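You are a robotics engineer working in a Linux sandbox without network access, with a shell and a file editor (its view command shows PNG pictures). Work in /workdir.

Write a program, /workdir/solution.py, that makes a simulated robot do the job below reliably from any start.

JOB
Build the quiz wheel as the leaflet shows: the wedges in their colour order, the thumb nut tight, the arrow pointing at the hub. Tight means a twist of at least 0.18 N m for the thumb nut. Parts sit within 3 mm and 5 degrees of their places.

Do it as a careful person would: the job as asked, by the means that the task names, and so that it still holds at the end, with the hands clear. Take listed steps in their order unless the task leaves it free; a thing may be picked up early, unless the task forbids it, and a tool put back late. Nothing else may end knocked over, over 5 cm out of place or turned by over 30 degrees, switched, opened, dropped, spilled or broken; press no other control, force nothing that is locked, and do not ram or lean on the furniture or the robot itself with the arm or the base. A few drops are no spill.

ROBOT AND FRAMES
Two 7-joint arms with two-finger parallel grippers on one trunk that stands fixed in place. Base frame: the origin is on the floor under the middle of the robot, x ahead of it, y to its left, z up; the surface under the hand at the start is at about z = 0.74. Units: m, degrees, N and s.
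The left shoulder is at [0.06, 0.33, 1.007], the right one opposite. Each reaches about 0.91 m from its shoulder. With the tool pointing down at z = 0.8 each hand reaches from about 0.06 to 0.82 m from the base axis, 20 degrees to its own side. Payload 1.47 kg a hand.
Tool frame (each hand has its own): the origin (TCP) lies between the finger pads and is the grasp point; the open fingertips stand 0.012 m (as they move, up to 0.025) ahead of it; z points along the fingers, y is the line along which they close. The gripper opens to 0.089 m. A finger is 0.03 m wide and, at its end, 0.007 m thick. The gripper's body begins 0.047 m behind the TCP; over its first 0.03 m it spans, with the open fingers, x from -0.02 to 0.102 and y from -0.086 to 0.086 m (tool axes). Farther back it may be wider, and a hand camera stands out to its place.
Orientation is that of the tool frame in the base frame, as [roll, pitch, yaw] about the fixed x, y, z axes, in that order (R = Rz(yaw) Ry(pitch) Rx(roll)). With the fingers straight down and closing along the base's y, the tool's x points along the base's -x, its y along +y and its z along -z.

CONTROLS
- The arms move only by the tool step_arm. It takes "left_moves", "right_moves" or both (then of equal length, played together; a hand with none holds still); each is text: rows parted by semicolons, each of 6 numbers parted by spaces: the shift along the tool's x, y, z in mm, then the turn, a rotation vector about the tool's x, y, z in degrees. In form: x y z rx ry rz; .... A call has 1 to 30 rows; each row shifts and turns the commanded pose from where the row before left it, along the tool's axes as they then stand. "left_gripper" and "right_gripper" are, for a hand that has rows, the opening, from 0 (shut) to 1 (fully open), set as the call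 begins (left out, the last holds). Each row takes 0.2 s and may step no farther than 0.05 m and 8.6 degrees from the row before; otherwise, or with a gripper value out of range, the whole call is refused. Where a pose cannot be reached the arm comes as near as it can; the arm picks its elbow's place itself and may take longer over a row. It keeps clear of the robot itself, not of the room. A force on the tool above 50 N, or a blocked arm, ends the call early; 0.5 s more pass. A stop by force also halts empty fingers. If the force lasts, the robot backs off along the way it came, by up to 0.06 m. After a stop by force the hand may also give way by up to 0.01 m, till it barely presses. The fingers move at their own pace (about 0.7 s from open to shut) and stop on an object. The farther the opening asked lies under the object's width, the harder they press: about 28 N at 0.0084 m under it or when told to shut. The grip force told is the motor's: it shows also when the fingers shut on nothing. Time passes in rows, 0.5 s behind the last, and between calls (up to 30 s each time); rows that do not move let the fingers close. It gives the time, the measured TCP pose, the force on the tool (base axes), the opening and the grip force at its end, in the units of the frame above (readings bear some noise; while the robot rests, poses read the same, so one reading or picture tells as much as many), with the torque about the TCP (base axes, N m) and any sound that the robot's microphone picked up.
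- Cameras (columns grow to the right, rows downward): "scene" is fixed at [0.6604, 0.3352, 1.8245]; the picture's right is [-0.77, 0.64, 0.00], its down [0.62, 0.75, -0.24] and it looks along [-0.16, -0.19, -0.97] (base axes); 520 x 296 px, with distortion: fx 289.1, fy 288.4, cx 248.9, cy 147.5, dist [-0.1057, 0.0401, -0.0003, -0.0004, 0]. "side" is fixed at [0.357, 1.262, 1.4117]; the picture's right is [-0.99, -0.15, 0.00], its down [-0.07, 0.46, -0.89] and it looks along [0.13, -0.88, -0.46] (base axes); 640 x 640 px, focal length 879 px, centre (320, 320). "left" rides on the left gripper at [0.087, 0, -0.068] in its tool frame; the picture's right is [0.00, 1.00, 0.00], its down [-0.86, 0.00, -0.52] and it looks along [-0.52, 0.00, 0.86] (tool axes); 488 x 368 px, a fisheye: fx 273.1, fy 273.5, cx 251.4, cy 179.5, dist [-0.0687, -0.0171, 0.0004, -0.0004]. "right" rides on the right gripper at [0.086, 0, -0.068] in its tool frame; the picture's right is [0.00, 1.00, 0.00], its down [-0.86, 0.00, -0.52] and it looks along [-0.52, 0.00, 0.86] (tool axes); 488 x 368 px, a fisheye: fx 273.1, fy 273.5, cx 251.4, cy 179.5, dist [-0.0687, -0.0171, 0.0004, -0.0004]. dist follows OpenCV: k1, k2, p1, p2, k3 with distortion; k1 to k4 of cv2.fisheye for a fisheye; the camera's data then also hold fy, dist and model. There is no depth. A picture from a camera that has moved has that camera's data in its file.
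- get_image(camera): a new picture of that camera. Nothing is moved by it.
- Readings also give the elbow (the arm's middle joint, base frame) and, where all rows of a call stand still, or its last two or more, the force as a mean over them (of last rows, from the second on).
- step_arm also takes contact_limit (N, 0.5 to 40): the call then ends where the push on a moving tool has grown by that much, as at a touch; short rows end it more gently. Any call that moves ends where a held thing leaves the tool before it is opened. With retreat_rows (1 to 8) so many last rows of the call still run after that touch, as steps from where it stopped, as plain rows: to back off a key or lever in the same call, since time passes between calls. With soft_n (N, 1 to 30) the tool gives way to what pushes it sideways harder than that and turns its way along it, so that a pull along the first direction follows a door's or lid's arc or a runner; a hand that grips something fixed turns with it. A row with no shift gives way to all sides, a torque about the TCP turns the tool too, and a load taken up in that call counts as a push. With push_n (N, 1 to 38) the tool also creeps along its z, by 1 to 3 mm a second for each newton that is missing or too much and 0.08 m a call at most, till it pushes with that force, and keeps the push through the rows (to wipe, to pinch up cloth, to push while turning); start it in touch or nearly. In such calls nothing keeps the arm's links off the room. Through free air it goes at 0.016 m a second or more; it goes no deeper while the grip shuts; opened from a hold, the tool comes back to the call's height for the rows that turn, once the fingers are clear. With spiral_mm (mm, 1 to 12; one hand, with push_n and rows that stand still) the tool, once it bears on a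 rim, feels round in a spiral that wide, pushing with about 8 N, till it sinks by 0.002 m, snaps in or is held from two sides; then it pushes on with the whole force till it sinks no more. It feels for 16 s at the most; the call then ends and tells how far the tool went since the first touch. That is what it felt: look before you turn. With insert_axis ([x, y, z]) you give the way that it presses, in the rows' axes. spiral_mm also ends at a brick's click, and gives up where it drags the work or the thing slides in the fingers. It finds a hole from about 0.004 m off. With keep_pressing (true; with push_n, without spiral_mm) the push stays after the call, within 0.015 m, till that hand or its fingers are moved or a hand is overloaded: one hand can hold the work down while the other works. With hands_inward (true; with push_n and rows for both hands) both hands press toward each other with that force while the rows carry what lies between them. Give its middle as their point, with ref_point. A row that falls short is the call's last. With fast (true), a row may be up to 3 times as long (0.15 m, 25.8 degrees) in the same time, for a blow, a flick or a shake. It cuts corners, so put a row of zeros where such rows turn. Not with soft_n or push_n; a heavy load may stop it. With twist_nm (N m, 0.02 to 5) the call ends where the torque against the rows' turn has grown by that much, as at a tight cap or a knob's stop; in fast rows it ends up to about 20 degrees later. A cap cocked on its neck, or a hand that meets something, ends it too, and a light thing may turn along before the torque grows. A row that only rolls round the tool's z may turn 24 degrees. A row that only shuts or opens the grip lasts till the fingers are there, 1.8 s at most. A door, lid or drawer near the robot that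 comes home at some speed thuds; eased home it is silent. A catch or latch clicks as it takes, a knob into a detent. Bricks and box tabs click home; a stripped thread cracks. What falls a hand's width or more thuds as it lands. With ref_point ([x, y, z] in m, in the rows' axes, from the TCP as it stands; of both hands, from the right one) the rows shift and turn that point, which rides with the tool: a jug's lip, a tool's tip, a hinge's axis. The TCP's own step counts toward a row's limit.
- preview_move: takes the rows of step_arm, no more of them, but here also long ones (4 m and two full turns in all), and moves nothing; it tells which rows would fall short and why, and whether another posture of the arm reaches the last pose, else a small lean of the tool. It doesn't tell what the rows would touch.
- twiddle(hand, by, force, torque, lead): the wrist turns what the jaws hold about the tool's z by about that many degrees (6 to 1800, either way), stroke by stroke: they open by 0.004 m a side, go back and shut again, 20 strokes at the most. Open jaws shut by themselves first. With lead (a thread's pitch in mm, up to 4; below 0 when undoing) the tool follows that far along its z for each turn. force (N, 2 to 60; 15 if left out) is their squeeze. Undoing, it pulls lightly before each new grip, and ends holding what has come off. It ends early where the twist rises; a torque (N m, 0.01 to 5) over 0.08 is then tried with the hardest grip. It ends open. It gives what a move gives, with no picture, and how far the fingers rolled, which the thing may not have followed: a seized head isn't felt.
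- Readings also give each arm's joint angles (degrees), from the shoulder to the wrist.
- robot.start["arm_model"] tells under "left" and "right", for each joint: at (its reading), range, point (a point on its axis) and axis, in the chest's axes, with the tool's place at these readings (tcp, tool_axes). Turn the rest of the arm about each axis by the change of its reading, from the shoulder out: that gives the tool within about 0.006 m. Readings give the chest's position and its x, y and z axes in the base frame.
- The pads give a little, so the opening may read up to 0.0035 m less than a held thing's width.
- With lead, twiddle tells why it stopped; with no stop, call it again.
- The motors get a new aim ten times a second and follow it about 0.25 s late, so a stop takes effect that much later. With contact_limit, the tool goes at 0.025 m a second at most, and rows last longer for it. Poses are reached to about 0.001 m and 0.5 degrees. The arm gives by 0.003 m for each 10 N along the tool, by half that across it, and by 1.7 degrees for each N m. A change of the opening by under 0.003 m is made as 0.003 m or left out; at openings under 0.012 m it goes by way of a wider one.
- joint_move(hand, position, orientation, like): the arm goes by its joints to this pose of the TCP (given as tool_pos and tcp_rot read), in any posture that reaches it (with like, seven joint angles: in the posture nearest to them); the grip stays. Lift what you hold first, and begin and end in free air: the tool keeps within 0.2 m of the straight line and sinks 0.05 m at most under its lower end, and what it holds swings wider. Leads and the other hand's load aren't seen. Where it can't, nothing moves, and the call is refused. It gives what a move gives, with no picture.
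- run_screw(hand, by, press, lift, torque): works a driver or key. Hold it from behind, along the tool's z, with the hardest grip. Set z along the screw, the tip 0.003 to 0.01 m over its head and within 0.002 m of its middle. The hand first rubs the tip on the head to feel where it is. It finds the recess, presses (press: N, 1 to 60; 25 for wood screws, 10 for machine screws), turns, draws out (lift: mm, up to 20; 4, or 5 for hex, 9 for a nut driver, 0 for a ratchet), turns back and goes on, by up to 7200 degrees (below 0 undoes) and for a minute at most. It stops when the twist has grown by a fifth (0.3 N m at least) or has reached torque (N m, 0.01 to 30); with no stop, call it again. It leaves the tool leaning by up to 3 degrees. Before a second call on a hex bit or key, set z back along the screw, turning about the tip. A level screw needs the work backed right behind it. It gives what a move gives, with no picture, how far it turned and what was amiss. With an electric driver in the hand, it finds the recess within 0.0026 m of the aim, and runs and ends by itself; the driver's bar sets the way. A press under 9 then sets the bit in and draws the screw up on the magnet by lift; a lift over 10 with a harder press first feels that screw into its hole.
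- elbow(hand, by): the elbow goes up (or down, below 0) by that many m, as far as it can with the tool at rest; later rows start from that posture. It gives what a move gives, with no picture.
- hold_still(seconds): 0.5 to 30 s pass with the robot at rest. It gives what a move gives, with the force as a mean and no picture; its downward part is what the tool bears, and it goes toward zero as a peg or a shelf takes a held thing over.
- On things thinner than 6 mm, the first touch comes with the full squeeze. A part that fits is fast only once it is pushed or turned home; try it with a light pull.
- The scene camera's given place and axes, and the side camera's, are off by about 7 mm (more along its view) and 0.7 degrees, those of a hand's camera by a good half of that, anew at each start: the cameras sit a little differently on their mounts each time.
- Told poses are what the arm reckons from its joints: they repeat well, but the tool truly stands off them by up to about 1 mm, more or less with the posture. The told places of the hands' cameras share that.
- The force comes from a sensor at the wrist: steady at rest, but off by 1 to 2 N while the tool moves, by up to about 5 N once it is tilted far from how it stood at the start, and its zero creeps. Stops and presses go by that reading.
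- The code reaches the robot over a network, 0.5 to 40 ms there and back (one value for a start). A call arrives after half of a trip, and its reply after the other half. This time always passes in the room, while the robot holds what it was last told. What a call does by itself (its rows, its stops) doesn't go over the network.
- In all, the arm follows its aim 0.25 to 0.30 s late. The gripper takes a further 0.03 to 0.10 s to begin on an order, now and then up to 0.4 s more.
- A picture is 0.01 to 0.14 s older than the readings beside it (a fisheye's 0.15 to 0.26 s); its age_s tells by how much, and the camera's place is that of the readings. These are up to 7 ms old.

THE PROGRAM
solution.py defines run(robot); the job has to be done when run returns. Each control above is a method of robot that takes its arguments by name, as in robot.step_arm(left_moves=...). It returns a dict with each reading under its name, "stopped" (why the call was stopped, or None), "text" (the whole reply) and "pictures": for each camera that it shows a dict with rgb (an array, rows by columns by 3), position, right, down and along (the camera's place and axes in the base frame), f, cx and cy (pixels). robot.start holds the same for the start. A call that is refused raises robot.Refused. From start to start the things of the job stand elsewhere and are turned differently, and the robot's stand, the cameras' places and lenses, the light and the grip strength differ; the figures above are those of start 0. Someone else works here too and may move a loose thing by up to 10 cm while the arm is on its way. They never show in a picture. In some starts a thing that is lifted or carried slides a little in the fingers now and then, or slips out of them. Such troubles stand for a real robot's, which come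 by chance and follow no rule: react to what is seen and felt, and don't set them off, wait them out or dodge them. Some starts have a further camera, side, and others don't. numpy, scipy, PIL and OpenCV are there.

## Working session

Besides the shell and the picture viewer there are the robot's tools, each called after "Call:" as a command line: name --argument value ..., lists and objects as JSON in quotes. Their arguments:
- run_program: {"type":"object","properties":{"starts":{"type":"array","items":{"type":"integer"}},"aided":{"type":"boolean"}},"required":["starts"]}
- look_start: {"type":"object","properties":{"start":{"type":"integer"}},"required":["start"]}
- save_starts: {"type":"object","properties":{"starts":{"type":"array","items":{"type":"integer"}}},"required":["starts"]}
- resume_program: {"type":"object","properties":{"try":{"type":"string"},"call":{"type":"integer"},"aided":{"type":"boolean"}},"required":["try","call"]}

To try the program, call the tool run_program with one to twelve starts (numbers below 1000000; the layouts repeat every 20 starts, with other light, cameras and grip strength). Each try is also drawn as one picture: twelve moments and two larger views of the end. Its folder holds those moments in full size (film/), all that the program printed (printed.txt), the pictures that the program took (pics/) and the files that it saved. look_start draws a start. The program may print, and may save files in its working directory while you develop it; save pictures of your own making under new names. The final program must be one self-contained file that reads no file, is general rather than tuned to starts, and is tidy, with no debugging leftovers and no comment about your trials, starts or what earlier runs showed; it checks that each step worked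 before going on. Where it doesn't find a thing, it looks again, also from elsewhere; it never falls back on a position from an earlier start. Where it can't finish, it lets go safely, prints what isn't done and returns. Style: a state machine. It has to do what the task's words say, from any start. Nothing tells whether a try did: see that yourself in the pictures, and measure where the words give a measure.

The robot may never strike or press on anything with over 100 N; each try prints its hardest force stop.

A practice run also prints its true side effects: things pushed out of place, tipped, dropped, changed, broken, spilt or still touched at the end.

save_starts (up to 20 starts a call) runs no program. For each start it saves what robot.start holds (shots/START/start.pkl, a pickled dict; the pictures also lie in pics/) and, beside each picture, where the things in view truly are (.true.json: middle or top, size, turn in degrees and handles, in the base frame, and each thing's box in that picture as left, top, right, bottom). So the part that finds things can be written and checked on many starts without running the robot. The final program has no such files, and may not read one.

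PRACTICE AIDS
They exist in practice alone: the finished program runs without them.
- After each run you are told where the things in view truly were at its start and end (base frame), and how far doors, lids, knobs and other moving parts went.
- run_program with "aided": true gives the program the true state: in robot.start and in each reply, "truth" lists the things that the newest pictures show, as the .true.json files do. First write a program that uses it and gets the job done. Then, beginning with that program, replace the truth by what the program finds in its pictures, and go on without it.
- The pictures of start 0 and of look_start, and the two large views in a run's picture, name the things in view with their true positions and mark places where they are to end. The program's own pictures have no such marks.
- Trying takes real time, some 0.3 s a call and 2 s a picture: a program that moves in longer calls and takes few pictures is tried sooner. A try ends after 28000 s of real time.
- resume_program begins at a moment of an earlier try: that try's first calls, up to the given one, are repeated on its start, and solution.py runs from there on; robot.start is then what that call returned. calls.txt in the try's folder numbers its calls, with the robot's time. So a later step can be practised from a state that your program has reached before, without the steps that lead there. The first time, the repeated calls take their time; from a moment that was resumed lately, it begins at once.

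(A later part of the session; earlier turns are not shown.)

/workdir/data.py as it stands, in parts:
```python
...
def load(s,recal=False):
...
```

```bash
cd /workdir; cat src/f_find.py src/g_plan.py src/h_bench.py
```

```text
# ---------------------------------------------------------------- finding the parts

def balance_colours(view):
    """Set the camera's colour gains so that the table reads grey."""
    brightest, darkest = view.raw.max(2), view.raw.min(2)
    pale = view.raw[(brightest > 70) & (brightest < 250) & (darkest > 0.75 * brightest)]
    if len(pale) > 1000:
        view.camera.gain = 1 / np.median(pale / pale.mean(1, keepdims=True), 0)
        view.maps.clear()


def level(shift, height, yaw):
    """The spread for fitting something that lies level."""
    return [shift, shift, height, 0.01, 0.01, yaw]


def loose(shift, degrees):
    """The spread for fitting something that may lean."""
    return [shift] * 3 + [degrees] * 3


def best_apart(fits, apart, count):
    """The likely fits that rest on so many edge points, best first, one to a place."""
    kept = []
    for fit in sorted(fits, key=lambda fit: -fit.support):
        if (fit.support > 0.5 and fit.count > count
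                and all(flat_distance(fit.pose.p, other.pose.p) > apart for other in kept)):
            kept.append(fit)
    return kept


def match_outline(view, colour, outline, height, yaws, least, hidden=0.0):
    """Level poses at which an outline has the colour just inside it and none just outside,
    leaving out what lies within the hidden radius."""
    cell = (view.pose.p[2] - height) / 90
    steps = np.arange(-120, 120) * cell
    points = view.on_plane(view.centre, height) + steps[None, :, None] * X + steps[:, None, None] * Y
    coarse = points[::4, ::4]
    seen = view.sees(coarse.reshape(-1, 3)).reshape(coarse.shape[:2])
    chart = (view.sample(colour, view.project(points)) - 0.5) * np.kron(seen, np.ones((4, 4)))
    size = np.linalg.norm(outline, axis=1).max()
    half, scores = int(size / cell) + 5, []
    shown = np.hypot(*np.mgrid[-half:half + 1, -half:half + 1]) * cell >= hidden
    for yaw in yaws:
        mask = np.zeros((2 * half + 1,) * 2, np.uint8)
        corners = outline @ turn(Z, yaw)[:2, :2].T / cell + half
        cv2.fillPoly(mask, [np.round(corners * 16).astype(np.int32)], 1, shift=4)
        inside = shown & (mask > 0) & (ndimage.distance_transform_edt(mask) < 3.5)
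        outside = shown & (mask == 0) & (ndimage.distance_transform_edt(1 - mask) < 3.5)
        stencil = inside / inside.sum() - outside / outside.sum()
        scores.append(cv2.filter2D(chart, -1, stencil, borderType=cv2.BORDER_CONSTANT))
    best, score, found = np.argmax(scores, 0), np.max(scores, 0), []
    while len(found) < 5 and score.max() > least:
        peak = np.unravel_index(np.argmax(score), score.shape)
        found.append(Pose(points[peak], turn(Z, yaws[best[peak]])))
        score[flat_distance(points, points[peak]) < 0.5 * size] = -1
    return found


def hole_contrast(view, spot, radius):
    """How much a spot on a level wooden face differs from the wood around it."""
    spots = spot + np.c_[np.vstack([[0, 0], circle(radius, 8)]), np.zeros(9)]
    colours = view.sample("rgb", view.project(spots))
    around = np.median(colours[1:], 0)
    return view.sees(spots[:1])[0] * np.abs(colours[0] / (around + 1) - 1).max()


def find_base(view, table, shape):
    """The base's pose, with the socket telling its ends apart; None if it is not in view.
    The shape is that of the base alone, or of the base with the dish that covers it."""
    middle, covered = BASE_OUTLINE.mean(0), len(shape.members) > 1
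    fits = []
    for guess in match_outline(view, "wood", BASE_OUTLINE - middle, table + BASE_HEIGHT,
                               range(-90, 90, 4), 0.45 - 0.1 * covered, 0.118 * covered):
        for half_turn in (0, 180):
            pose = guess @ Pose(R=turn(Z, half_turn)) @ Pose(-np.r_[middle, 0])
            fit = fit_shape(shape, pose, [view], level(0.01, 0.01, 5))
            socket = hole_contrast(view, fit.pose(SOCKET_DISTANCE * X), 0.014)
            if socket > 0.3 and fit.support > 0.7:
                fits.append(fit)
    return next((fit.pose for fit in best_apart(fits, 0.1, 110)), None)


def find_board(views, table):
    """The parts board's pose, with the arrow's holder telling its corners apart; or None."""
    best, best_score = None, 0.5
    for guess in match_outline(views[0], "wood", BOARD_OUTLINE, table + BOARD_HEIGHT,
                               range(-45, 45, 3), 0.3):
        for quarter in range(0, 360, 90):
            fit = fit_shape(BOARD, guess @ Pose(R=turn(Z, quarter)), views, level(0.01, 0.001, 4))
            holder = fit_shape(HOLDER, fit.pose @ HOLDER_PLACE, views, level(0.002, 0.001, 2), (3, 2))
            hole = np.mean([hole_contrast(view, holder.pose.p, 0.011) for view in views])
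            if fit.support > 0.5 and holder.support + hole > best_score:
                best, best_score = fit.pose, holder.support + hole
    return best


def find_dish(views, table):
    fits = [fit_shape(DISH, guess.shifted(-DISH_RIM * Z), views, [0.01, 0.01, 0.015, 4, 4, 0.01])
            for height in (0.02, 0.05)
            for guess in match_outline(views[0], "black", circle(0.1), table + height, [0], 0.5)]
    return best_apart(fits, 0.05, 100)


def find_wedges(views, table, colour):
    fits = []
    for height in (0.013, 0.05):
        for guess in match_outline(views[0], colour, wedge_outline(), table + height,
                                   range(0, 360, 10), 0.45):
            fits.append(fit_shape(WEDGES[colour], guess.shifted(-0.007 * Z), views,
                                  loose(0.01, 10), (10, 7, 5, 3, 2, 2)))
    return best_apart(fits, 0.035, 90)


def blobs(view, mask, table, least, most):
    """The pixels of each patch in the mask that would cover between least and most m^2."""
    count, labels, stats, centres = cv2.connectedComponentsWithStats(mask.astype(np.uint8))
    pixel_size = np.linalg.norm(view.on_plane(centres[1:], table + 0.02) - view.pose.p,
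                                axis=1) / view.focal[0]
    areas = stats[1:, cv2.CC_STAT_AREA] * pixel_size ** 2
    return [np.argwhere(labels == 1 + index)[:, ::-1]
            for index in np.flatnonzero((areas > least) & (areas < most))]


def pair_blobs(views, found, table, miss):
    """Blobs of two views whose middles lie on rays that meet just above the table."""
    eyes = np.array([view.pose.p for view in views])
    rays = [[view.rays(blob.mean(0)) for blob in some] for view, some in zip(views, found)]
    for (first, a), (second, b) in itertools.product(*map(zip, found, rays)):
        lengths = np.linalg.lstsq(np.c_[a, -b], eyes[1] - eyes[0], rcond=None)[0]
        ends = eyes + lengths[:, None] * [a, b]
        if np.linalg.norm(ends[0] - ends[1]) < miss and -0.01 < ends[0, 2] - table < 0.1:
            yield ends.mean(0), (first, second)


def find_rings(views, table, shape):
    """Rings, level or leaning, found by their dark bores."""
    bore, found = shape.prisms[1], []
    area = np.pi * bore.offsets[0] ** 2
    for view in views:
        rgb = cv2.GaussianBlur(view.map("rgb"), (0, 0), 0.7)
        light = rgb.min(2) if shape.colour == "pale" else rgb.max(2)
        size = int(1.2 * bore.offsets[0] * view.focal[0] / (view.pose.p[2] - table - 0.04)) + 2
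        kernel = cv2.getStructuringElement(cv2.MORPH_ELLIPSE, (2 * size + 1,) * 2)
        dark = light < 0.66 * cv2.morphologyEx(light, cv2.MORPH_CLOSE, kernel)
        found.append([])
        for blob in blobs(view, dark, table, 0.15 * area, 1.8 * area):
            spread = np.linalg.cholesky(np.cov(blob.T, bias=True) + 0.3 * np.eye(2))
            around = blob.mean(0) + circle(2.8, 16) @ spread.T
            if view.sample(shape.colour, around).mean() > 0.6:
                found[-1].append(blob)
    leans = [turn(along(360 * k / count), lean)
             for lean, count in ((0, 1), (25, 6), (48, 10)) for k in range(count)]
    fits = []
    for top, _ in pair_blobs(views, found, table, 0.003):
        for axes in leans:
            fits.append(fit_shape(shape, Pose(top - axes[:, 2] * bore.height, axes), views,
                                  loose(0.004, 15), (5, 3, 2, 2)))
            if fits[-1].support > 0.93:
                break
    return best_apart(fits, 0.015, 50)


def find_arrow(views, table, others=()):
    """The arrow in any attitude, found by comparing its silhouette with the orange patches."""
    found = []
    for view in views:
        mask = view.map("orange") > 0.5
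        for shape, pose in others:
            if shape.colour == "orange":
                hull = cv2.convexHull(view.project(shape.corners(pose)).astype(np.int32))
                mask &= cv2.fillConvexPoly(np.zeros(mask.shape, np.uint8), hull, 1) == 0
        found.append(blobs(view, mask, table, 0.0005, 0.004))
    grid = np.mgrid[-0.006:0.042:0.006, -0.012:0.013:0.006, 0.003:0.074:0.008].reshape(3, -1).T
    body = grid[np.max([solid.depth(grid) for solid in ARROW.solids], 0) > -0.0005]
    middle = body.mean(0)
    attitudes = Rotation.random(2500, random_state=0).as_matrix()
    guesses = [pose @ Pose(-0.022 * Z, turn(Z, yaw))
               for shape, pose in others if shape is HOLDER for yaw in range(0, 360, 90)]
    for centre, patches in pair_blobs(views, found, table, 0.015):
        cost = np.zeros(len(attitudes))
        for view, patch in zip(views, patches):
            shadow = view.project(centre + (body - middle) @ attitudes.transpose(0, 2, 1))
            shadow += patch.mean(0) - shadow.mean(1, keepdims=True)
            cost += cKDTree(patch).query(shadow)[0].mean(1)
            for pixel in patch[::len(patch) // 30 + 1]:
                cost += np.linalg.norm(shadow - pixel, axis=2).min(1) / 30
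        guesses += [Pose(centre - axes @ middle, axes) for axes in attitudes[np.argsort(cost)[:10]]]
    fits = [fit_shape(ARROW, guess, views, loose(0.03, 25), (12, 9, 6, 4, 3, 2, 2), others)
            for guess in guesses]
    return best_apart(fits, 0.1, 80)


# ---------------------------------------------------------------- choosing a grip

@functools.lru_cache(maxsize=None)
def hand_shape(width, opening):
    """The room that a hand sweeps as its fingers close from opening to width."""
    inner, outer, tip = width / 2, opening / 2, finger_tip(width)
    fingers = [(0.012, 0.007, 0.0, 0.003), (0.015, 0.008, 0.003, 0.019), (0.017, 0.016, 0.019, 0.048)]
    prisms = [Prism(rectangle(-x, x, *sorted((side * inner, side * (outer + thick)))),
                    tip - back, tip - front, step=0.005)
              for x, thick, front, back in fingers for side in (-1, 1)]
    body = [(rectangle(-0.020, 0.020, -outer - 0.04, outer + 0.04), -0.077, tip - 0.048),
            (rectangle(0.020, 0.108, -0.025, 0.025), -0.16, -0.047),
            (rectangle(-0.048, 0.048, -0.06, 0.06), -0.25, -0.077)]
    return Shape(prisms + [Prism(*block, step=0.015) for block in body], None, None)


def clearance(shape, pose, other, other_pose):
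    """Roughly the least distance between two shapes; negative where they overlap."""
    least = 0.03
    for a, b, relation in ((shape, other, other_pose.inverse() @ pose),
                           (other, shape, pose.inverse() @ other_pose)):
        points = relation(a.cloud)
        for solid in b.solids:
            low, high = solid.corners.min(0) - 0.03, solid.corners.max(0) + 0.03
            near = points[((points > low) & (points < high)).all(1)]
            if len(near):
                least = min(least, -solid.depth(near).max())
    return least


def crowding(hand, tool, obstacles, margin=0.0):
    """A cost for how near the hand comes to the obstacles; inf if it would touch one."""
    cost = 0.0
    for shape, pose in obstacles:
        gap = clearance(hand, tool, shape, pose) - margin
        if gap < 0.0004:
            return np.inf
        cost += 1.5 * ramp(gap, 0.005, 0.0) ** 2
    return cost


def strain(arm, tool):
    """A cost for leaning the hand, and for turning it near the last joint's limit."""
    return (angle_between(tool.R[:, 2], -Z) / 30) ** 2 + (arm.roll(tool) / 130) ** 4


def cheapest(options, further_cost, patience=30):
    """The best of (cost, option) pairs and its cost, after adding a cost that is slow to find.
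    The search ends after so many options that are possible at all."""
    best, least = None, np.inf
    for cost, option in sorted(options, key=lambda pair: pair[0]):
        if cost >= least or patience == 0:
            break
        total = cost + further_cost(option)
        patience -= total < np.inf
        if total < least:
            best, least = option, total
    return best, least


class Grip:
    """A way to take a part: the fingertips' pose in the part's frame, and the widths. The
    hand may sink on from there till the fingertips rest on the part, and the closing pads
    may twist the part about its z. in_hand is its pose in the tool frame after that."""

    def __init__(self, tips, width, slack, cost, kind="round", sink=0.0, twist=0):
        self.tool = tips @ Pose(-finger_tip(width) * Z)
        self.in_hand = (self.tool @ Pose(sink * Z)).inverse() @ Pose(R=turn(Z, twist))
        self.width, self.opening, self.kind, self.sink = width, width + 2 * slack, kind, sink
        self.cost = cost + (0.007 - slack) * 200

    @property
    def hand(self):
        return hand_shape(self.width, self.opening)


def round_grips(width, heights, lean=0):
    """Grips across something round, with the fingertips near the first height if they can."""
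    grips = []
    for yaw, pitch, height, slack in itertools.product(
            range(0, 360, 15), range(-lean, lean + 1, 12), heights, (0.007, 0.0035)):
        aside = 0.005 * np.sign(pitch) * along(yaw)
        lift = 0.008 * np.sin(np.radians(abs(pitch)))
        grips.append(Grip(Pose(aside + (height + lift) * Z, hand_axes(yaw, pitch)), width, slack,
                          (pitch / 18) ** 2 + 0.5 * (pitch != 0) + 600 * abs(height - heights[0])))
    return grips


def knob_grips():
    """Grips on a wedge's knob, best with the camera over the wedge."""
    return [Grip(Pose((WEDGE_HEIGHT + 0.0025) * Z, hand_axes(yaw)), 0.013, slack, (yaw / 75) ** 4,
                 sink=0.0025)
            for yaw in range(-120, 121, 10) for slack in (0.007, 0.0035)]


def head_grips():
    """Grips on the two parallel flanks of the arrow's head."""
    middle = np.array([-0.001, 0, HEAD_BOTTOM + 0.006])
    return [Grip(Pose(middle, hand_axes(yaw, pitch)) @ Pose(0.012 * Z), 0.028, slack,
                 (pitch / 40) ** 2, "head")
            for yaw in (0, 180) for pitch in range(-40, 41, 10) for slack in (0.007, 0.0035)]


def post_grips():
    """Grips across the arrow's post, which leave the head free for the other hand."""
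    grips = []
    for side, roll, pitch, flip, height, depth, slack in itertools.product(
            range(0, 360, 90), (-20, -10, 0, 10, 20), (-15, 0, 15, 30), (0, 180),
            (0.012, 0.021, 0.030), (0.006, 0.003), (0.007, 0.0035)):
        axes = turn(Z, side + roll) @ turn(Y, 90 - pitch) @ turn(Z, flip)
        cost = (roll / 16) ** 2 + (pitch / 40) ** 2 + abs(height - 0.021) * 40 + (0.006 - depth) * 300
        grips.append(Grip(Pose(height * Z, axes) @ Pose(depth * Z), 0.012, slack, cost, "post", twist=roll))
    return grips


def point_grips():
    """Grips on both faces of the arrow's point, good only for moving it out of a tight spot."""
    return [Grip(Pose([x, 0, HEAD_BOTTOM + 0.006], turn(Z, side) @ turn(X, 90) @ turn(Z, flip))
                 @ Pose(depth * Z), 0.012, slack, 6 - depth * 200 + abs(x - 0.021) * 100, "point")
            for side, flip, x, depth, slack in itertools.product(
                range(0, 360, 15), (0, 180), (0.016, 0.021, 0.026), (0.006, 0.002), (0.007, 0.0035))]


# ---------------------------------------------------------------- what is on the table

class Part:
    """A kind of part: its shape, its finder, the support that a close look has to give it,
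    and the ways to grip it."""

    def __init__(self, name, shape, find, sure, grips):
        self.name, self.shape, self.find, self.sure, self.grips = name, shape, find, sure, grips
        self.is_wedge = shape in WEDGES.values()


class Held:
    """The part in a hand, with its pose in the tool frame and the pose it was taken from."""

    def __init__(self, part, grip, origin):
        self.part, self.grip, self.pose, self.origin = part, grip, grip.in_hand, origin


class Bench:
    """What is known about the table. Each arm keeps its own pose of the base, as the two
    reckon their places a little differently; assembled parts are kept relative to it."""

    SLAB = Shape([Prism(rectangle(-1, 1, -1, 1), -0.3, 0, step=9)], None, None)

    def __init__(self):
        self.table, self.middle, self.board = 0.74, None, None
        self.bases = {}     # arm: the base's pose
        self.loose = {}     # part: the poses in which such parts lie about
        self.built = {}     # part: its place on the base
        self.wheel = {}     # number in the colour order: that wedge's place on the base

    def move_base(self, arm, pose):
        move = pose @ self.bases[arm].inverse()
        self.bases = {each: (move @ base).levelled() for each, base in self.bases.items()}

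    def assembly(self, arm):
        placed = ([(part.shape, place) for part, place in self.built.items()]
                  + [(wedge(number), place) for number, place in self.wheel.items()])
        return [(shape, self.bases[arm] @ place) for shape, place in placed]

    def landmark(self):
        """The base, with the dish if that is on it."""
        dish = [(DISH.using("top"), place) for part, place in self.built.items() if part.shape is DISH]
        return Group([(BASE.using("all"), Pose())] + dish)

    def slot(self, number):
        """The place for a wedge: the free arc is shared among those that are still to come."""
        angle = 45 * (number + 1)
        if self.wheel:
            back = next(k for k in range(1, 9) if (number - k) % 8 in self.wheel)
            ahead = next(k for k in range(1, 9) if (number + k) % 8 in self.wheel)
            first, last = (heading(self.wheel[k % 8](0.02 * X)) for k in (number - back, number + ahead))
            angle = first + back * (45 + wrap(last - first - 45 * (back + ahead)) / (back + ahead))
        return Pose(R=turn(Z, angle)) @ Pose([KNOB_RADIUS, 0, COLLAR_HEIGHT + DISH_FLOOR])

    def holder(self):
        return [(HOLDER, self.board @ HOLDER_PLACE)] if self.board else []

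    def lying(self, skip=None):
        return [(part.shape, pose) for part, poses in self.loose.items()
                for pose in poses if pose is not skip]

    def fixtures(self):
        """The table, and the leaflet that leans back just behind the middle of the work."""
        return [(self.SLAB, Pose(self.table * Z)), (LEAFLET, Pose(self.middle + 0.17 * X, turn(Y, -59)))]

    def obstacles(self, arm, skip=None):
        things = self.fixtures() + [(BASE, self.bases[arm])]
        if self.board:
            things += [(BOARD, self.board), (PEGS, self.board)] + self.holder()
        return things + self.assembly(arm) + self.lying(skip)

    def is_built(self, arm, part, pose):
        return any(shape is part.shape and np.linalg.norm(where.p - pose.p) < 0.012
                   for shape, where in self.assembly(arm))


def catalogue(bench):
    """The parts by name."""
    def rings(shape):
        return lambda views: find_rings(views, bench.table, shape)

    def wedges(colour):
        return lambda views: find_wedges(views, bench.table, colour)

    def arrow(views):
        return find_arrow(views, bench.table,
                          bench.holder() + [thing for thing in bench.lying() if thing[0] is NUT])

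    def dish(views):
        return find_dish(views, bench.table)

    parts = [Part("collar", COLLAR, rings(COLLAR), 0.65, round_grips(0.030, (0.002, 0.005), 48)),
             Part("dish", DISH, dish, 0.7, round_grips(0.040, (0.012,))),
             Part("disc", DISC, rings(DISC), 0.55, round_grips(0.046, (0.0016, 0.004), 36)),
             Part("nut", NUT, rings(NUT), 0.75, round_grips(0.0315, (0.005, 0.008))),
             Part("arrow", ARROW, arrow, 0.8, head_grips() + post_grips() + point_grips())]
    parts += [Part(f"{colour} wedge", WEDGES[colour], wedges(colour), 0.8, knob_grips())
              for colour in WEDGES]
    return {part.name: part for part in parts}
```

```bash
cd /workdir; cat tr.sh mkres.py ed.py vf.py snap.py; ls shots | head -30; python3 -c "
import json,glob
f=sorted(glob.glob('shots/0/pics/*.true.json'))[0]
d=json.load(open(f))
for t in d['things']: print(t)
" | cut -c1-260
```

```text
#!/bin/sh
# tr.sh run [from pattern]
cat runs/$1/trace.txt | sed 's/array//g; s/np.float64//g' | sed -n "/${2:-look_closely}/,\$p" | awk '/look #/{split($2,a,"#"); n=a[2]; next} {print (n!=""?"#" n:"") $0; n=""}' | grep -v "^  File\|^    [a-z~^]\|^Traceback\|^      *[~^]" | cut -c1-${3:-230}
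# mkres.py RUN CALL [extra dev file] : build solution.py that resumes there
import sys,pickle,os
s=pickle.load(open(f'runs/{sys.argv[1]}/snap.pkl','rb'))[int(sys.argv[2])]
open('dev_resume.py','w').write(f'''

_S={s!r}
def run(robot):
    try:
        j=_restore(robot,_S)
        globals().get('_experiment',lambda j:j.work(State[_S['state']]))(j)
    except Exception as e:
        _say(_tb.format_exc()); print(repr(e))
    finally:
        _dump()
''')
os.system('./build.sh dev_hook.py dev_resume.py '+' '.join(sys.argv[3:])+' && python3 -c "import solution"')
print(s['state'])
def sub(f,*pairs):
    f='/workdir/'+f; s=open(f).read()
    for a,b in zip(pairs[::2],pairs[1::2]):
        assert s.count(a)==1,(f,a,s.count(a))
        s=s.replace(a,b)
    open(f,'w').write(s)
def between(f,a,b,new):
    f='/workdir/'+f; s=open(f).read(); i=s.index(a); j=s.index(b,i) if b else len(s)
    open(f,'w').write(s[:i]+new+s[j:])
# vf.py run idx... : draw the fits made on these views
exec(open('data.py').read())
run='runs/'+sys.argv[1]; V,cams,T=loadlog(run); F=pickle.load(open(run+'/fits.pkl','rb'))
SH={'base':BASE,'collar':COLLAR,'disc':DISC,'nut':NUT,'dish':DISH,'arrow':ARROW,**WEDGES}
ims=[]
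z=int(os.environ.get('Z',3)); box=int(os.environ.get('B',220))
for i in map(int,sys.argv[2:]):
    v=V[i]; v.camera.error,v.camera.gain=v.more
    th=[(SH[f[1]].using(f[7]),Pose(f[5],f[6])) for f in F if i in f[2] and f[1] in SH and f[0] not in('measure_held','follow_wheel') and (f[0]!='follow_base' or box>300)]
    if os.environ.get('RAW'):
        im=draw(v,[],z=z)
    else: im=draw(v,th,z=z)
    c=v.project(v.tool([0,0,0.02])) if not os.environ.get('C') else v.centre
    ims.append(cv2.getRectSubPix(im,(min(box,488)*z,min(box,368)*z),(float(round(c[0]*z)),float(round(min(c[1],368-min(box,368)/2)*z)))))
sheet(ims,min(len(ims),int(os.environ.get('N',3))))
exec(open('/workdir/off.py').read())
def snapjob(run,call=None,state=None):
    S=pickle.load(open(f'/workdir/runs/{run}/snap.pkl','rb'))
    if call is None: call=max(k for k in S if state in (None,S[k]['state']))
    s=S[call]; n=int(run.split('start')[1].split('_')[0])
    class R: start=pickle.load(open(f'/workdir/shots/{n%20}/start.pkl','rb'))
    for k,v in s['start'].items(): R.start[k]=v
    j=Job(R); b=j.bench; P=lambda q:q and Pose(*q)
    b.table=s['table']; b.middle=np.array(s['middle']); b.board=P(s['board']); b.bases={getattr(j,h):P(p) for h,p in s['bases'].items()}
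    b.loose={j.parts[k]:[P(p) for p in v] for k,v in s['loose'].items()}; b.built={j.parts[k]:P(p) for k,p in s['built'] if k in('collar','dish','disc','nut','arrow')}; b.wheel={(k if isinstance(k,int) else i-2):P(p) for i,(k,p) in enumerate(s['built']) if k not in('collar','dish','disc','nut','arrow')}
    for h,(e,g,aim,held) in s['arms'].items():
        a=getattr(j,h); a.camera.error=np.array(e); a.camera.gain=np.array(g); a.aim=P(aim)
        if held:
            p=j.parts[held[0]]; j.held[a]=Held(p,p.grips[held[1]],P(held[3])); j.held[a].pose=P(held[2])
    return j
0
1
10
11
12
13
14
15
16
17
18
19
2
3
4
5
6
7
8
9
{'name': 'quiz wheel base', 'centre': [0.564, 0.043, 0.782], 'size': [0.17, 0.26, 0.084], 'yaw': -88.0, 'tilt': 0, 'foot_top_z': [0.74, 0.823], 'box': [77, 128, 185, 253]}
{'name': 'bearing collar', 'centre': [0.557, -0.099, 0.758], 'size': [0.03, 0.03, 0.012], 'yaw': -115.0, 'tilt': 0, 'foot_top_z': [0.752, 0.764], 'box': [69, 187, 81, 202]}
{'name': 'wheel dish', 'centre': [0.62, -0.241, 0.767], 'size': [0.2, 0.2, 0.03], 'yaw': 89.0, 'tilt': 0, 'foot_top_z': [0.752, 0.782], 'box': [21, 178, 77, 249]}
{'name': 'blue wedge', 'centre': [0.657, 0.338, 0.761], 'size': [0.072, 0.074, 0.026], 'yaw': -92.0, 'tilt': 0, 'foot_top_z': [0.748, 0.774], 'box': [265, 222, 300, 253]}
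{'name': 'yellow wedge', 'centre': [0.685, 0.195, 0.761], 'size': [0.072, 0.074, 0.026], 'yaw': 22.0, 'tilt': 0, 'foot_top_z': [0.748, 0.774], 'box': [194, 230, 232, 258]}
{'name': 'red wedge', 'centre': [0.461, 0.238, 0.761], 'size': [0.072, 0.074, 0.026], 'yaw': -98.0, 'tilt': 0, 'foot_top_z': [0.748, 0.774], 'box': [204, 123, 249, 168]}
{'name': 'green wedge', 'centre': [0.461, 0.338, 0.761], 'size': [0.072, 0.074, 0.026], 'yaw': -84.0, 'tilt': 0, 'foot_top_z': [0.748, 0.774], 'box': [271, 124, 313, 168]}
{'name': 'blue wedge', 'centre': [0.559, 0.338, 0.761], 'size': [0.072, 0.074, 0.026], 'yaw': -99.0, 'tilt': 0, 'foot_top_z': [0.748, 0.774], 'box': [264, 178, 303, 216]}
{'name': 'yellow wedge', 'centre': [0.559, 0.238, 0.761], 'size': [0.072, 0.074, 0.026], 'yaw': -93.0, 'tilt': 0, 'foot_top_z': [0.748, 0.774], 'box': [211, 178, 250, 216]}
{'name': 'red wedge', 'centre': [0.606, 0.499, 0.76], 'size': [0.072, 0.074, 0.026], 'yaw': -64.0, 'tilt': 9, 'foot_top_z': [0.739, 0.78], 'box': [350, 200, 381, 235]}
{'name': 'green wedge', 'centre': [0.453, 0.481, 0.761], 'size': [0.072, 0.074, 0.026], 'yaw': 46.0, 'tilt': 0, 'foot_top_z': [0.748, 0.774], 'box': [353, 117, 396, 163]}
{'name': 'hub disc', 'centre': [0.621, -0.087, 0.756], 'size': [0.046, 0.046, 0.009], 'yaw': -79.0, 'tilt': 32, 'foot_top_z': [0.737, 0.774], 'box': [78, 207, 98, 229]}
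{'name': 'arrow pointer', 'centre': [0.431, -0.375, 0.755], 'size': [0.028, 0.05, 0.074], 'yaw': -56.0, 'tilt': 99, 'foot_top_z': [0.727, 0.782], 'box': [-10, 132, 4, 167]}
{'name': 'thumb nut', 'centre': [0.483, -0.321, 0.76], 'size': [0.032, 0.032, 0.016], 'yaw': -40.0, 'tilt': 0, 'foot_top_z': [0.752, 0.768], 'box': [8, 160, 17, 174]}
{'name': 'wheel parts board', 'centre': [0.58, -0.24, 0.758], 'size': [0.304, 0.3, 0.036], 'yaw': -91.0, 'tilt': 0, 'foot_top_z': [0.74, 0.776], 'box': [0, 130, 104, 252]}
{'name': 'wedge board', 'centre': [0.56, 0.338, 0.744], 'size': [0.304, 0.3, 0.008], 'yaw': -90.0, 'tilt': 0, 'foot_top_z': [0.74, 0.748], 'box': [195, 115, 381, 253]}
```

View /workdir/start0/pics/000_side.png

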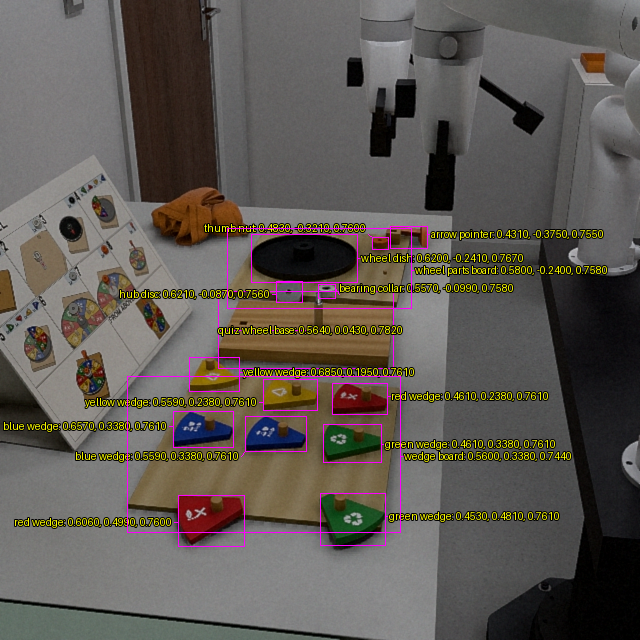

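```bash
cd /workdir; ls runs/016_start0 runs/016_start0/film; ./tr.sh 016_start0 "STATE ARROW" 250 | tail -70; cat runs/016_start0/printed.txt | head; python3 -c "
import json
d=json.load(open('start0/pics/000_side.json')); print({k:(v if k!='rgb' else 0) for k,v in d.items()})" | cut -c1-1500
```

```text
runs/016_start0:
calls.txt
film
film.png
fits.pkl
log.pkl
pics
printed.txt
snap.pkl
solution.py
trace.txt

runs/016_start0/film:
00_640s.png
01_675s.png
02_710s.png
03_749s.png
04_789s.png
05_831s.png
06_877s.png
07_947s.png
08_1016s.png
09_1070s.png
10_1130s.png
11_1171s.png
STATE ARROW call 580 t 1051.2
#6  overlook call 586 cpu 5.1 (([ 504., -246.,  740.]), '[ 580.4 -240.   751.7] yaw -1.1 tilt 0.0', {'arrow': [([ 470., -382.,  769.]), ([537.,  97., 790.]), ([557.,  -6., 862.])]})
#8  look_closely call 595 cpu 3.0 ('arrow', '[ 469.7 -382.5  765.7] yaw 98.8 tilt 98.9')
  plan_grip call 595 cpu 5.8 ('post', 'cost 2.5 lean 49 roll 27 open 26')
#9   fit take arrow sup 0.78 n105 moved [-1.7  0.4  0. ] [ 0.3 -0.6 -0.2]
   call 601 step_arm right {'contact_limit': 4} ->  [ 448.6 -403.3  776.1] F [-1.0, -0.4, -0.5] T [0.1, -0.11, -0.1] w 0.0256 t 1097.9
  take call 602 cpu 0.1 ('arrow', 0.0148, ([0.4, 0. , 0.2]))
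#10   fit measure_held arrow sup 0.88 n21 moved [-0.3  0.1 -0.1] [ 0.  -0.1  0. ]
  measure_held call 606 cpu 0.0 (([0.4, 0.3, 0.4]), ([ 0.1, -0. , -0.1]), 0.0124)
#11   fit pass_over arrow sup 0.84 n107 moved [ 0.6 -2.8 -1.8] [-0.2 -2.4 -3.6]
#12   fit take arrow sup 0.89 n107 moved [ 0.1  1.2 -0. ] [ 0.4 -0.3 -0.6]
   call 613 step_arm left {'contact_limit': 4} ->  [ 422.4 -101.   920. ] F [1.8, -2.4, 3.5] T [0.61, 0.21, -0.16] w 0.0416 t 1117.5
  take call 614 cpu 0.1 ('arrow', 0.0281, ([-1.4,  0. ,  1.5]))
  let_go arrow [-137.  -194.6   98.8] yaw 87.6 tilt 45.1 F [ 1.5 -1.1 -1.6] call 614
   call 618 joint_move right {} ->  [ 349.8 -440.2 1000. ] F [-1.2, -0.4, -0.4] T [0.08, -0.19, 0.01] w 0.0265 t 1129.6
#13   fit measure_held arrow sup 0.84 n126 moved [-1.5  1.  -0.2] [ 0.2  1.3 -0.8]
  measure_held call 622 cpu 0.0 (([-2.9, -1.1,  1.7]), ([ 0.2, -1.3,  0.8]), 0.0281)
   fit follow_base group2 sup 0.92 n183 moved [-1.9  0.5 -0. ] [-0.  0. -0.]
   call 626 step_arm left {'contact_limit': 5} ->  [674.   46.8 827.4] F [-3.7, 0.2, 2.8] T [0.03, 0.3, -0.01] w 0.0281 t 1144.7
   call 627 step_arm left {'push_n': 15} ->  [675.3  46.5 827.1] F [-6.6, 1.6, 11.5] T [0.07, 0.36, 0.01] w 0.0281 t 1145.7
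  let_go arrow [122.5   0.1 -18.3] yaw -179.9 tilt 0.3 F [-6.6  1.6 11.5] call 627
#14   fit follow_base group2 sup 0.90 n226 moved [-0.1 -1.2 -0. ] [-0.   0.  -0.1]
  follow_wheel call 634 cpu 0.8 {0: '-1.2/0.3', 1: '-0.2/1.4', 2: '-0.2/1.1', 3: '-0.0/0.4', 4: '-0.1/-0.4', 5: '-1.1/0.4', 6: '-1.0/-0.5', 7: '-0.9/-0.8'}
   call 636 step_arm left {'contact_limit': 4} -> row 15 (left): touch [674.1  46.4 845. ] F [0.2, 0.1, 0.9] T [-0.02, 0.01, 0.0] w 0.0 t 1160.0
   call 637 step_arm left {'push_n': 25} ->  [675.4  46.4 844.9] F [-3.8, 1.6, 16.4] T [0.16, 0.31, 0.03] w 0.0 t 1161.0
  feel_top call 637 cpu 0.0 -0.2
STATE CHECK call 637 t 1161.0
   call 641 joint_move left {} ->  [350.5 439.9 999.9] F [0.2, -0.5, 0.4] T [0.07, 0.02, 0.01] w 0.0 t 1170.8
{'position': [0.357, 1.262, 1.4117], 'right': [-0.9888, -0.149, 0.0], 'down': [-0.069, 0.458, -0.8863], 'along': [0.1321, -0.8764, -0.4631], 'f': 879.2, 'cx': 320.0, 'cy': 320.0, 'age_s': 0.055}
```

```bash
cd /workdir; ./tr.sh 016_start0 "." 300 | head -48; grep -h "fit measure_held" runs/01[3-6]*/trace.txt | awk '{print $3,$5,$6}' | sort | uniq | awk '{a[$1]=a[$1]" "$2"/"$3} END{for(k in a) print k,a[k]}' | cut -c1-400
```

```text
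#1  look_closely call 529 cpu 1.3 ('nut', '[ 483.4 -321.7  752.4] yaw 1.2 tilt 2.1')
  plan_grip call 529 cpu 0.2 ('round', 'cost 0.0 lean 2 roll 45 open 46')
#2   fit take nut sup 0.92 n83 moved [ 0.1  0.5 -0.3] [ 0.7 -0.9  0. ]
   call 535 step_arm right {'contact_limit': 4} ->  [ 484.3 -320.1  782.4] F [-0.8, 0.2, 0.0] T [-0.03, -0.13, 0.02] w 0.0452 t 852.3
  take call 536 cpu 0.1 ('nut', 0.032, ([-0.8,  0. ,  0.8]))
#3   fit measure_held nut sup 0.81 n81 moved [-0.6 -0.7 -0.7] [ 0.4 -1.5 -0.5]
  measure_held call 540 cpu 0.0 (([-1.8,  0. ,  1.5]), ([-0.8,  1.3,  0.5]), 0.032)
   fit follow_base group2 sup 0.86 n189 moved [ 0.2  0.4 -0. ] [ 0.  0. -0.]
axle [550.   43.1 762.4] tool [552.1  43.8 859.7] yaw 47.5 tilt 178.5
      truth [('quiz whee', [0.564, 0.043, 0.782], -88.0, 0), ('thumb nut', [0.551, 0.043, 0.838], -39.0, 1)]
   call 545 step_arm right {'contact_limit': 3} -> row 9 (right): touch [552.2  44.1 853.3] F [-1.0, 0.1, 0.3] T [0.01, -0.17, 0.02] w 0.032 t 864.7
[ 0.2 -0.5 59.9] yaw -0.0 tilt 0.1
      truth [('quiz whee', [0.564, 0.043, 0.782], -88.0, 0), ('thumb nut', [0.551, 0.043, 0.832], -39.0, 1)]
   call 547 step_arm right {'push_n': 4} ->  [552.5  44.4 853.3] F [-2.3, -0.8, 4.5] T [-0.04, -0.11, 0.02] w 0.032 t 865.7
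[ 0.5 -0.2 59.9] yaw -0.0 tilt 0.1
      truth [('quiz whee', [0.564, 0.043, 0.782], -88.0, 0), ('thumb nut', [0.551, 0.043, 0.831], -39.0, 1)]
   call 549 step_arm right {'ref_point': [-0.002075981308047592, -0.000491497379587591, 0.0], 'push_n': 4} ->  [553.1  43.1 853.1] F [-0.7, 0.2, 4.0] T [0.0, -0.11, 0.01] w 0.032 t 867.3
      truth [('quiz whee', [0.564, 0.043, 0.782], -88.0, 0), ('thumb nut', [0.552, 0.043, 0.831], -78.0, 2)]
   call 551 step_arm right {'ref_point': [-0.0023865307399173474, -0.00031661009056151504, 0.0], 'push_n': 4} ->  [551.8  41.3 851.6] F [-1.3, -0.7, 2.5] T [-0.01, -0.13, 0.02] w 0.0311 t 868.9
      truth [('quiz whee', [0.565, 0.043, 0.782], -88.0, 0), ('thumb nut', [0.55, 0.042, 0.83], -110.0, 0)]
   call 553 step_arm right {'ref_point': [-0.0020451709571054355, -0.0010459139930045769, 0.0], 'push_n': 4} ->  [550.4  40.3 851.4] F [-2.4, -2.3, 3.8] T [0.04, -0.31, 0.05] w 0.0311 t 870.5
      truth [('quiz whee', [0.565, 0.043, 0.782], -88.0, 0), ('thumb nut', [0.55, 0.042, 0.83], -150.0, 0)]
   call 555 step_arm right {'contact_limit': 4} -> row 6 (right): touch [550.3  40.3 851.5] F [0.0, -0.4, 0.1] T [0.01, -0.18, 0.0] w 0.0311 t 872.3
      truth [('quiz whee', [0.565, 0.043, 0.782], -88.0, 0), ('thumb nut', [0.55, 0.042, 0.83], -150.0, 0)]
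      truth [('quiz whee', [0.565, 0.043, 0.782], -88.0, 0), ('thumb nut', [0.55, 0.042, 0.83], -150.0, 0)]
tool [549.9  43.2 851.5] yaw 37.3 tilt 180.0
   call 561 twiddle right {'by': 480, 'lead': 1.25, 'torque': 0.28} ->  [549.4  42.6 849.7] F [-0.9, 0.4, -0.1] T [-0.04, -0.14, 0.02] w 0.0475 t 908.8
      text: fingers rolled: 480.0 / strokes: 4
time_s: 908.8 / left_tool_pos: [0.3504, 0.4404, 1.0006] / left_tcp_rot: [179.9, 0.0, 20.9] / left_force: [0.2, 0.3, 0.0] / left_mean force: [0.34, 0.25, 0.18] / left_ft_torque: [-0.05, 0.03, 0.0] / left_grip_widt
      truth [('quiz whee', [0.564, 0.043, 0.782], -88.0, 0), ('thumb nut', [0.549, 0.042, 0.828], 90.0, 0)]
   call 563 twiddle right {'by': 480, 'lead': 1.25, 'torque': 0.28} ->  [549.8  42.3 848.5] F [-1.0, 0.2, -0.2] T [-0.02, -0.15, 0.02] w 0.0475 t 947.0
      text: fingers rolled: 480.0 / strokes: 4
      truth [('quiz whee', [0.565, 0.043, 0.782], -88.0, 0), ('thumb nut', [0.55, 0.042, 0.826], -31.0, 0)]
   call 565 twiddle right {'by': 480, 'lead': 1.25, 'torque': 0.28} ->  [549.4  42.  847.2] F [-0.9, -0.1, -0.4] T [0.02, -0.14, 0.02] w 0.0475 t 977.4
      text: fingers rolled: 480.0 / strokes: 4
      truth [('quiz whee', [0.564, 0.043, 0.782], -88.0, 0), ('thumb nut', [0.549, 0.042, 0.825], -153.0, 0)]
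   call 567 twiddle right {'by': 480, 'lead': 1.25, 'torque': 0.28} ->  [549.5  41.7 845.7] F [-0.9, 0.0, -0.6] T [0.02, -0.13, 0.01] w 0.0472 t 1015.9
      text: fingers rolled: 480.0 / strokes: 4
      truth [('quiz whee', [0.564, 0.043, 0.782], -88.0, 0), ('thumb nut', [0.549, 0.042, 0.823], 84.0, 0)]
   call 569 twiddle right {'by': 480, 'lead': 1.25, 'torque': 0.28} -> the twist at the wrist rose to the torque asked for [549.   42.6 845.2] F [-1.2, 0.0, -0.6] T [0.01, -0.18, 0.02] w 0.0472 t 1040.7
      text: fingers rolled: 190.0 / strokes: 3
      truth [('quiz whee', [0.564, 0.043, 0.782], -88.0, 0), ('thumb nut', [0.549, 0.042, 0.822], -132.0, 0)]
   call 572 step_arm right {'ref_point': [0.000611494263819623, -0.0009567728247163454, 0.0], 'twist_nm': 0.3} -> row 2 (right): the torque grew by the amount asked [549.6  41.8 845.4] F [-0.2, 0.1, -0.6] T [-0.09, -0.07, -0.3] w 0.0308 t 1043.2
      truth [('quiz whee', [0.564, 0.043, 0.782], -88.0, 0), ('thumb nut', [0.549, 0.042, 0.822], -134.0, 0)]
   call 574 step_arm right {'ref_point': [-0.00042839806916988854, -0.0009044501479449907, 0.0], 'twist_nm': 0.3} -> row 2 (right): the torque grew by the amount asked [548.6  42.9 845.6] F [-0.6, 1.5, -0.6] T [0.02, -0.09, -0.11] w 0.0311 t 1044.1
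      truth [('quiz whee', [0.564, 0.043, 0.782], -88.0, 0), ('thumb nut', [0.549, 0.042, 0.822], -135.0, 0)]
  let_go nut [-2.4  2.1 52.2] yaw -108.7 tilt 0.6 F [-0.6  1.5 -0.6] call 575
#4   fit follow_base group2 sup 0.92 n264 moved [ 0.1 -0.3  0. ] [0.  0.  0.1]
arrow  0.64/n31 0.82/n25 0.84/n126 0.85/n25 0.88/n21
dish  0.96/n69 0.98/n84
nut  0.67/n79 0.81/n81
red  0.41/n101 0.68/n90 0.81/n101 0.88/n84
yellow  0.70/n84 0.94/n98
disc  0.81/n124
green  0.74/n106 0.74/n108
collar  0.70/n75 0.71/n74
blue  0.12/n109 0.54/n98 0.60/n109 0.63/n105 0.65/n107
```

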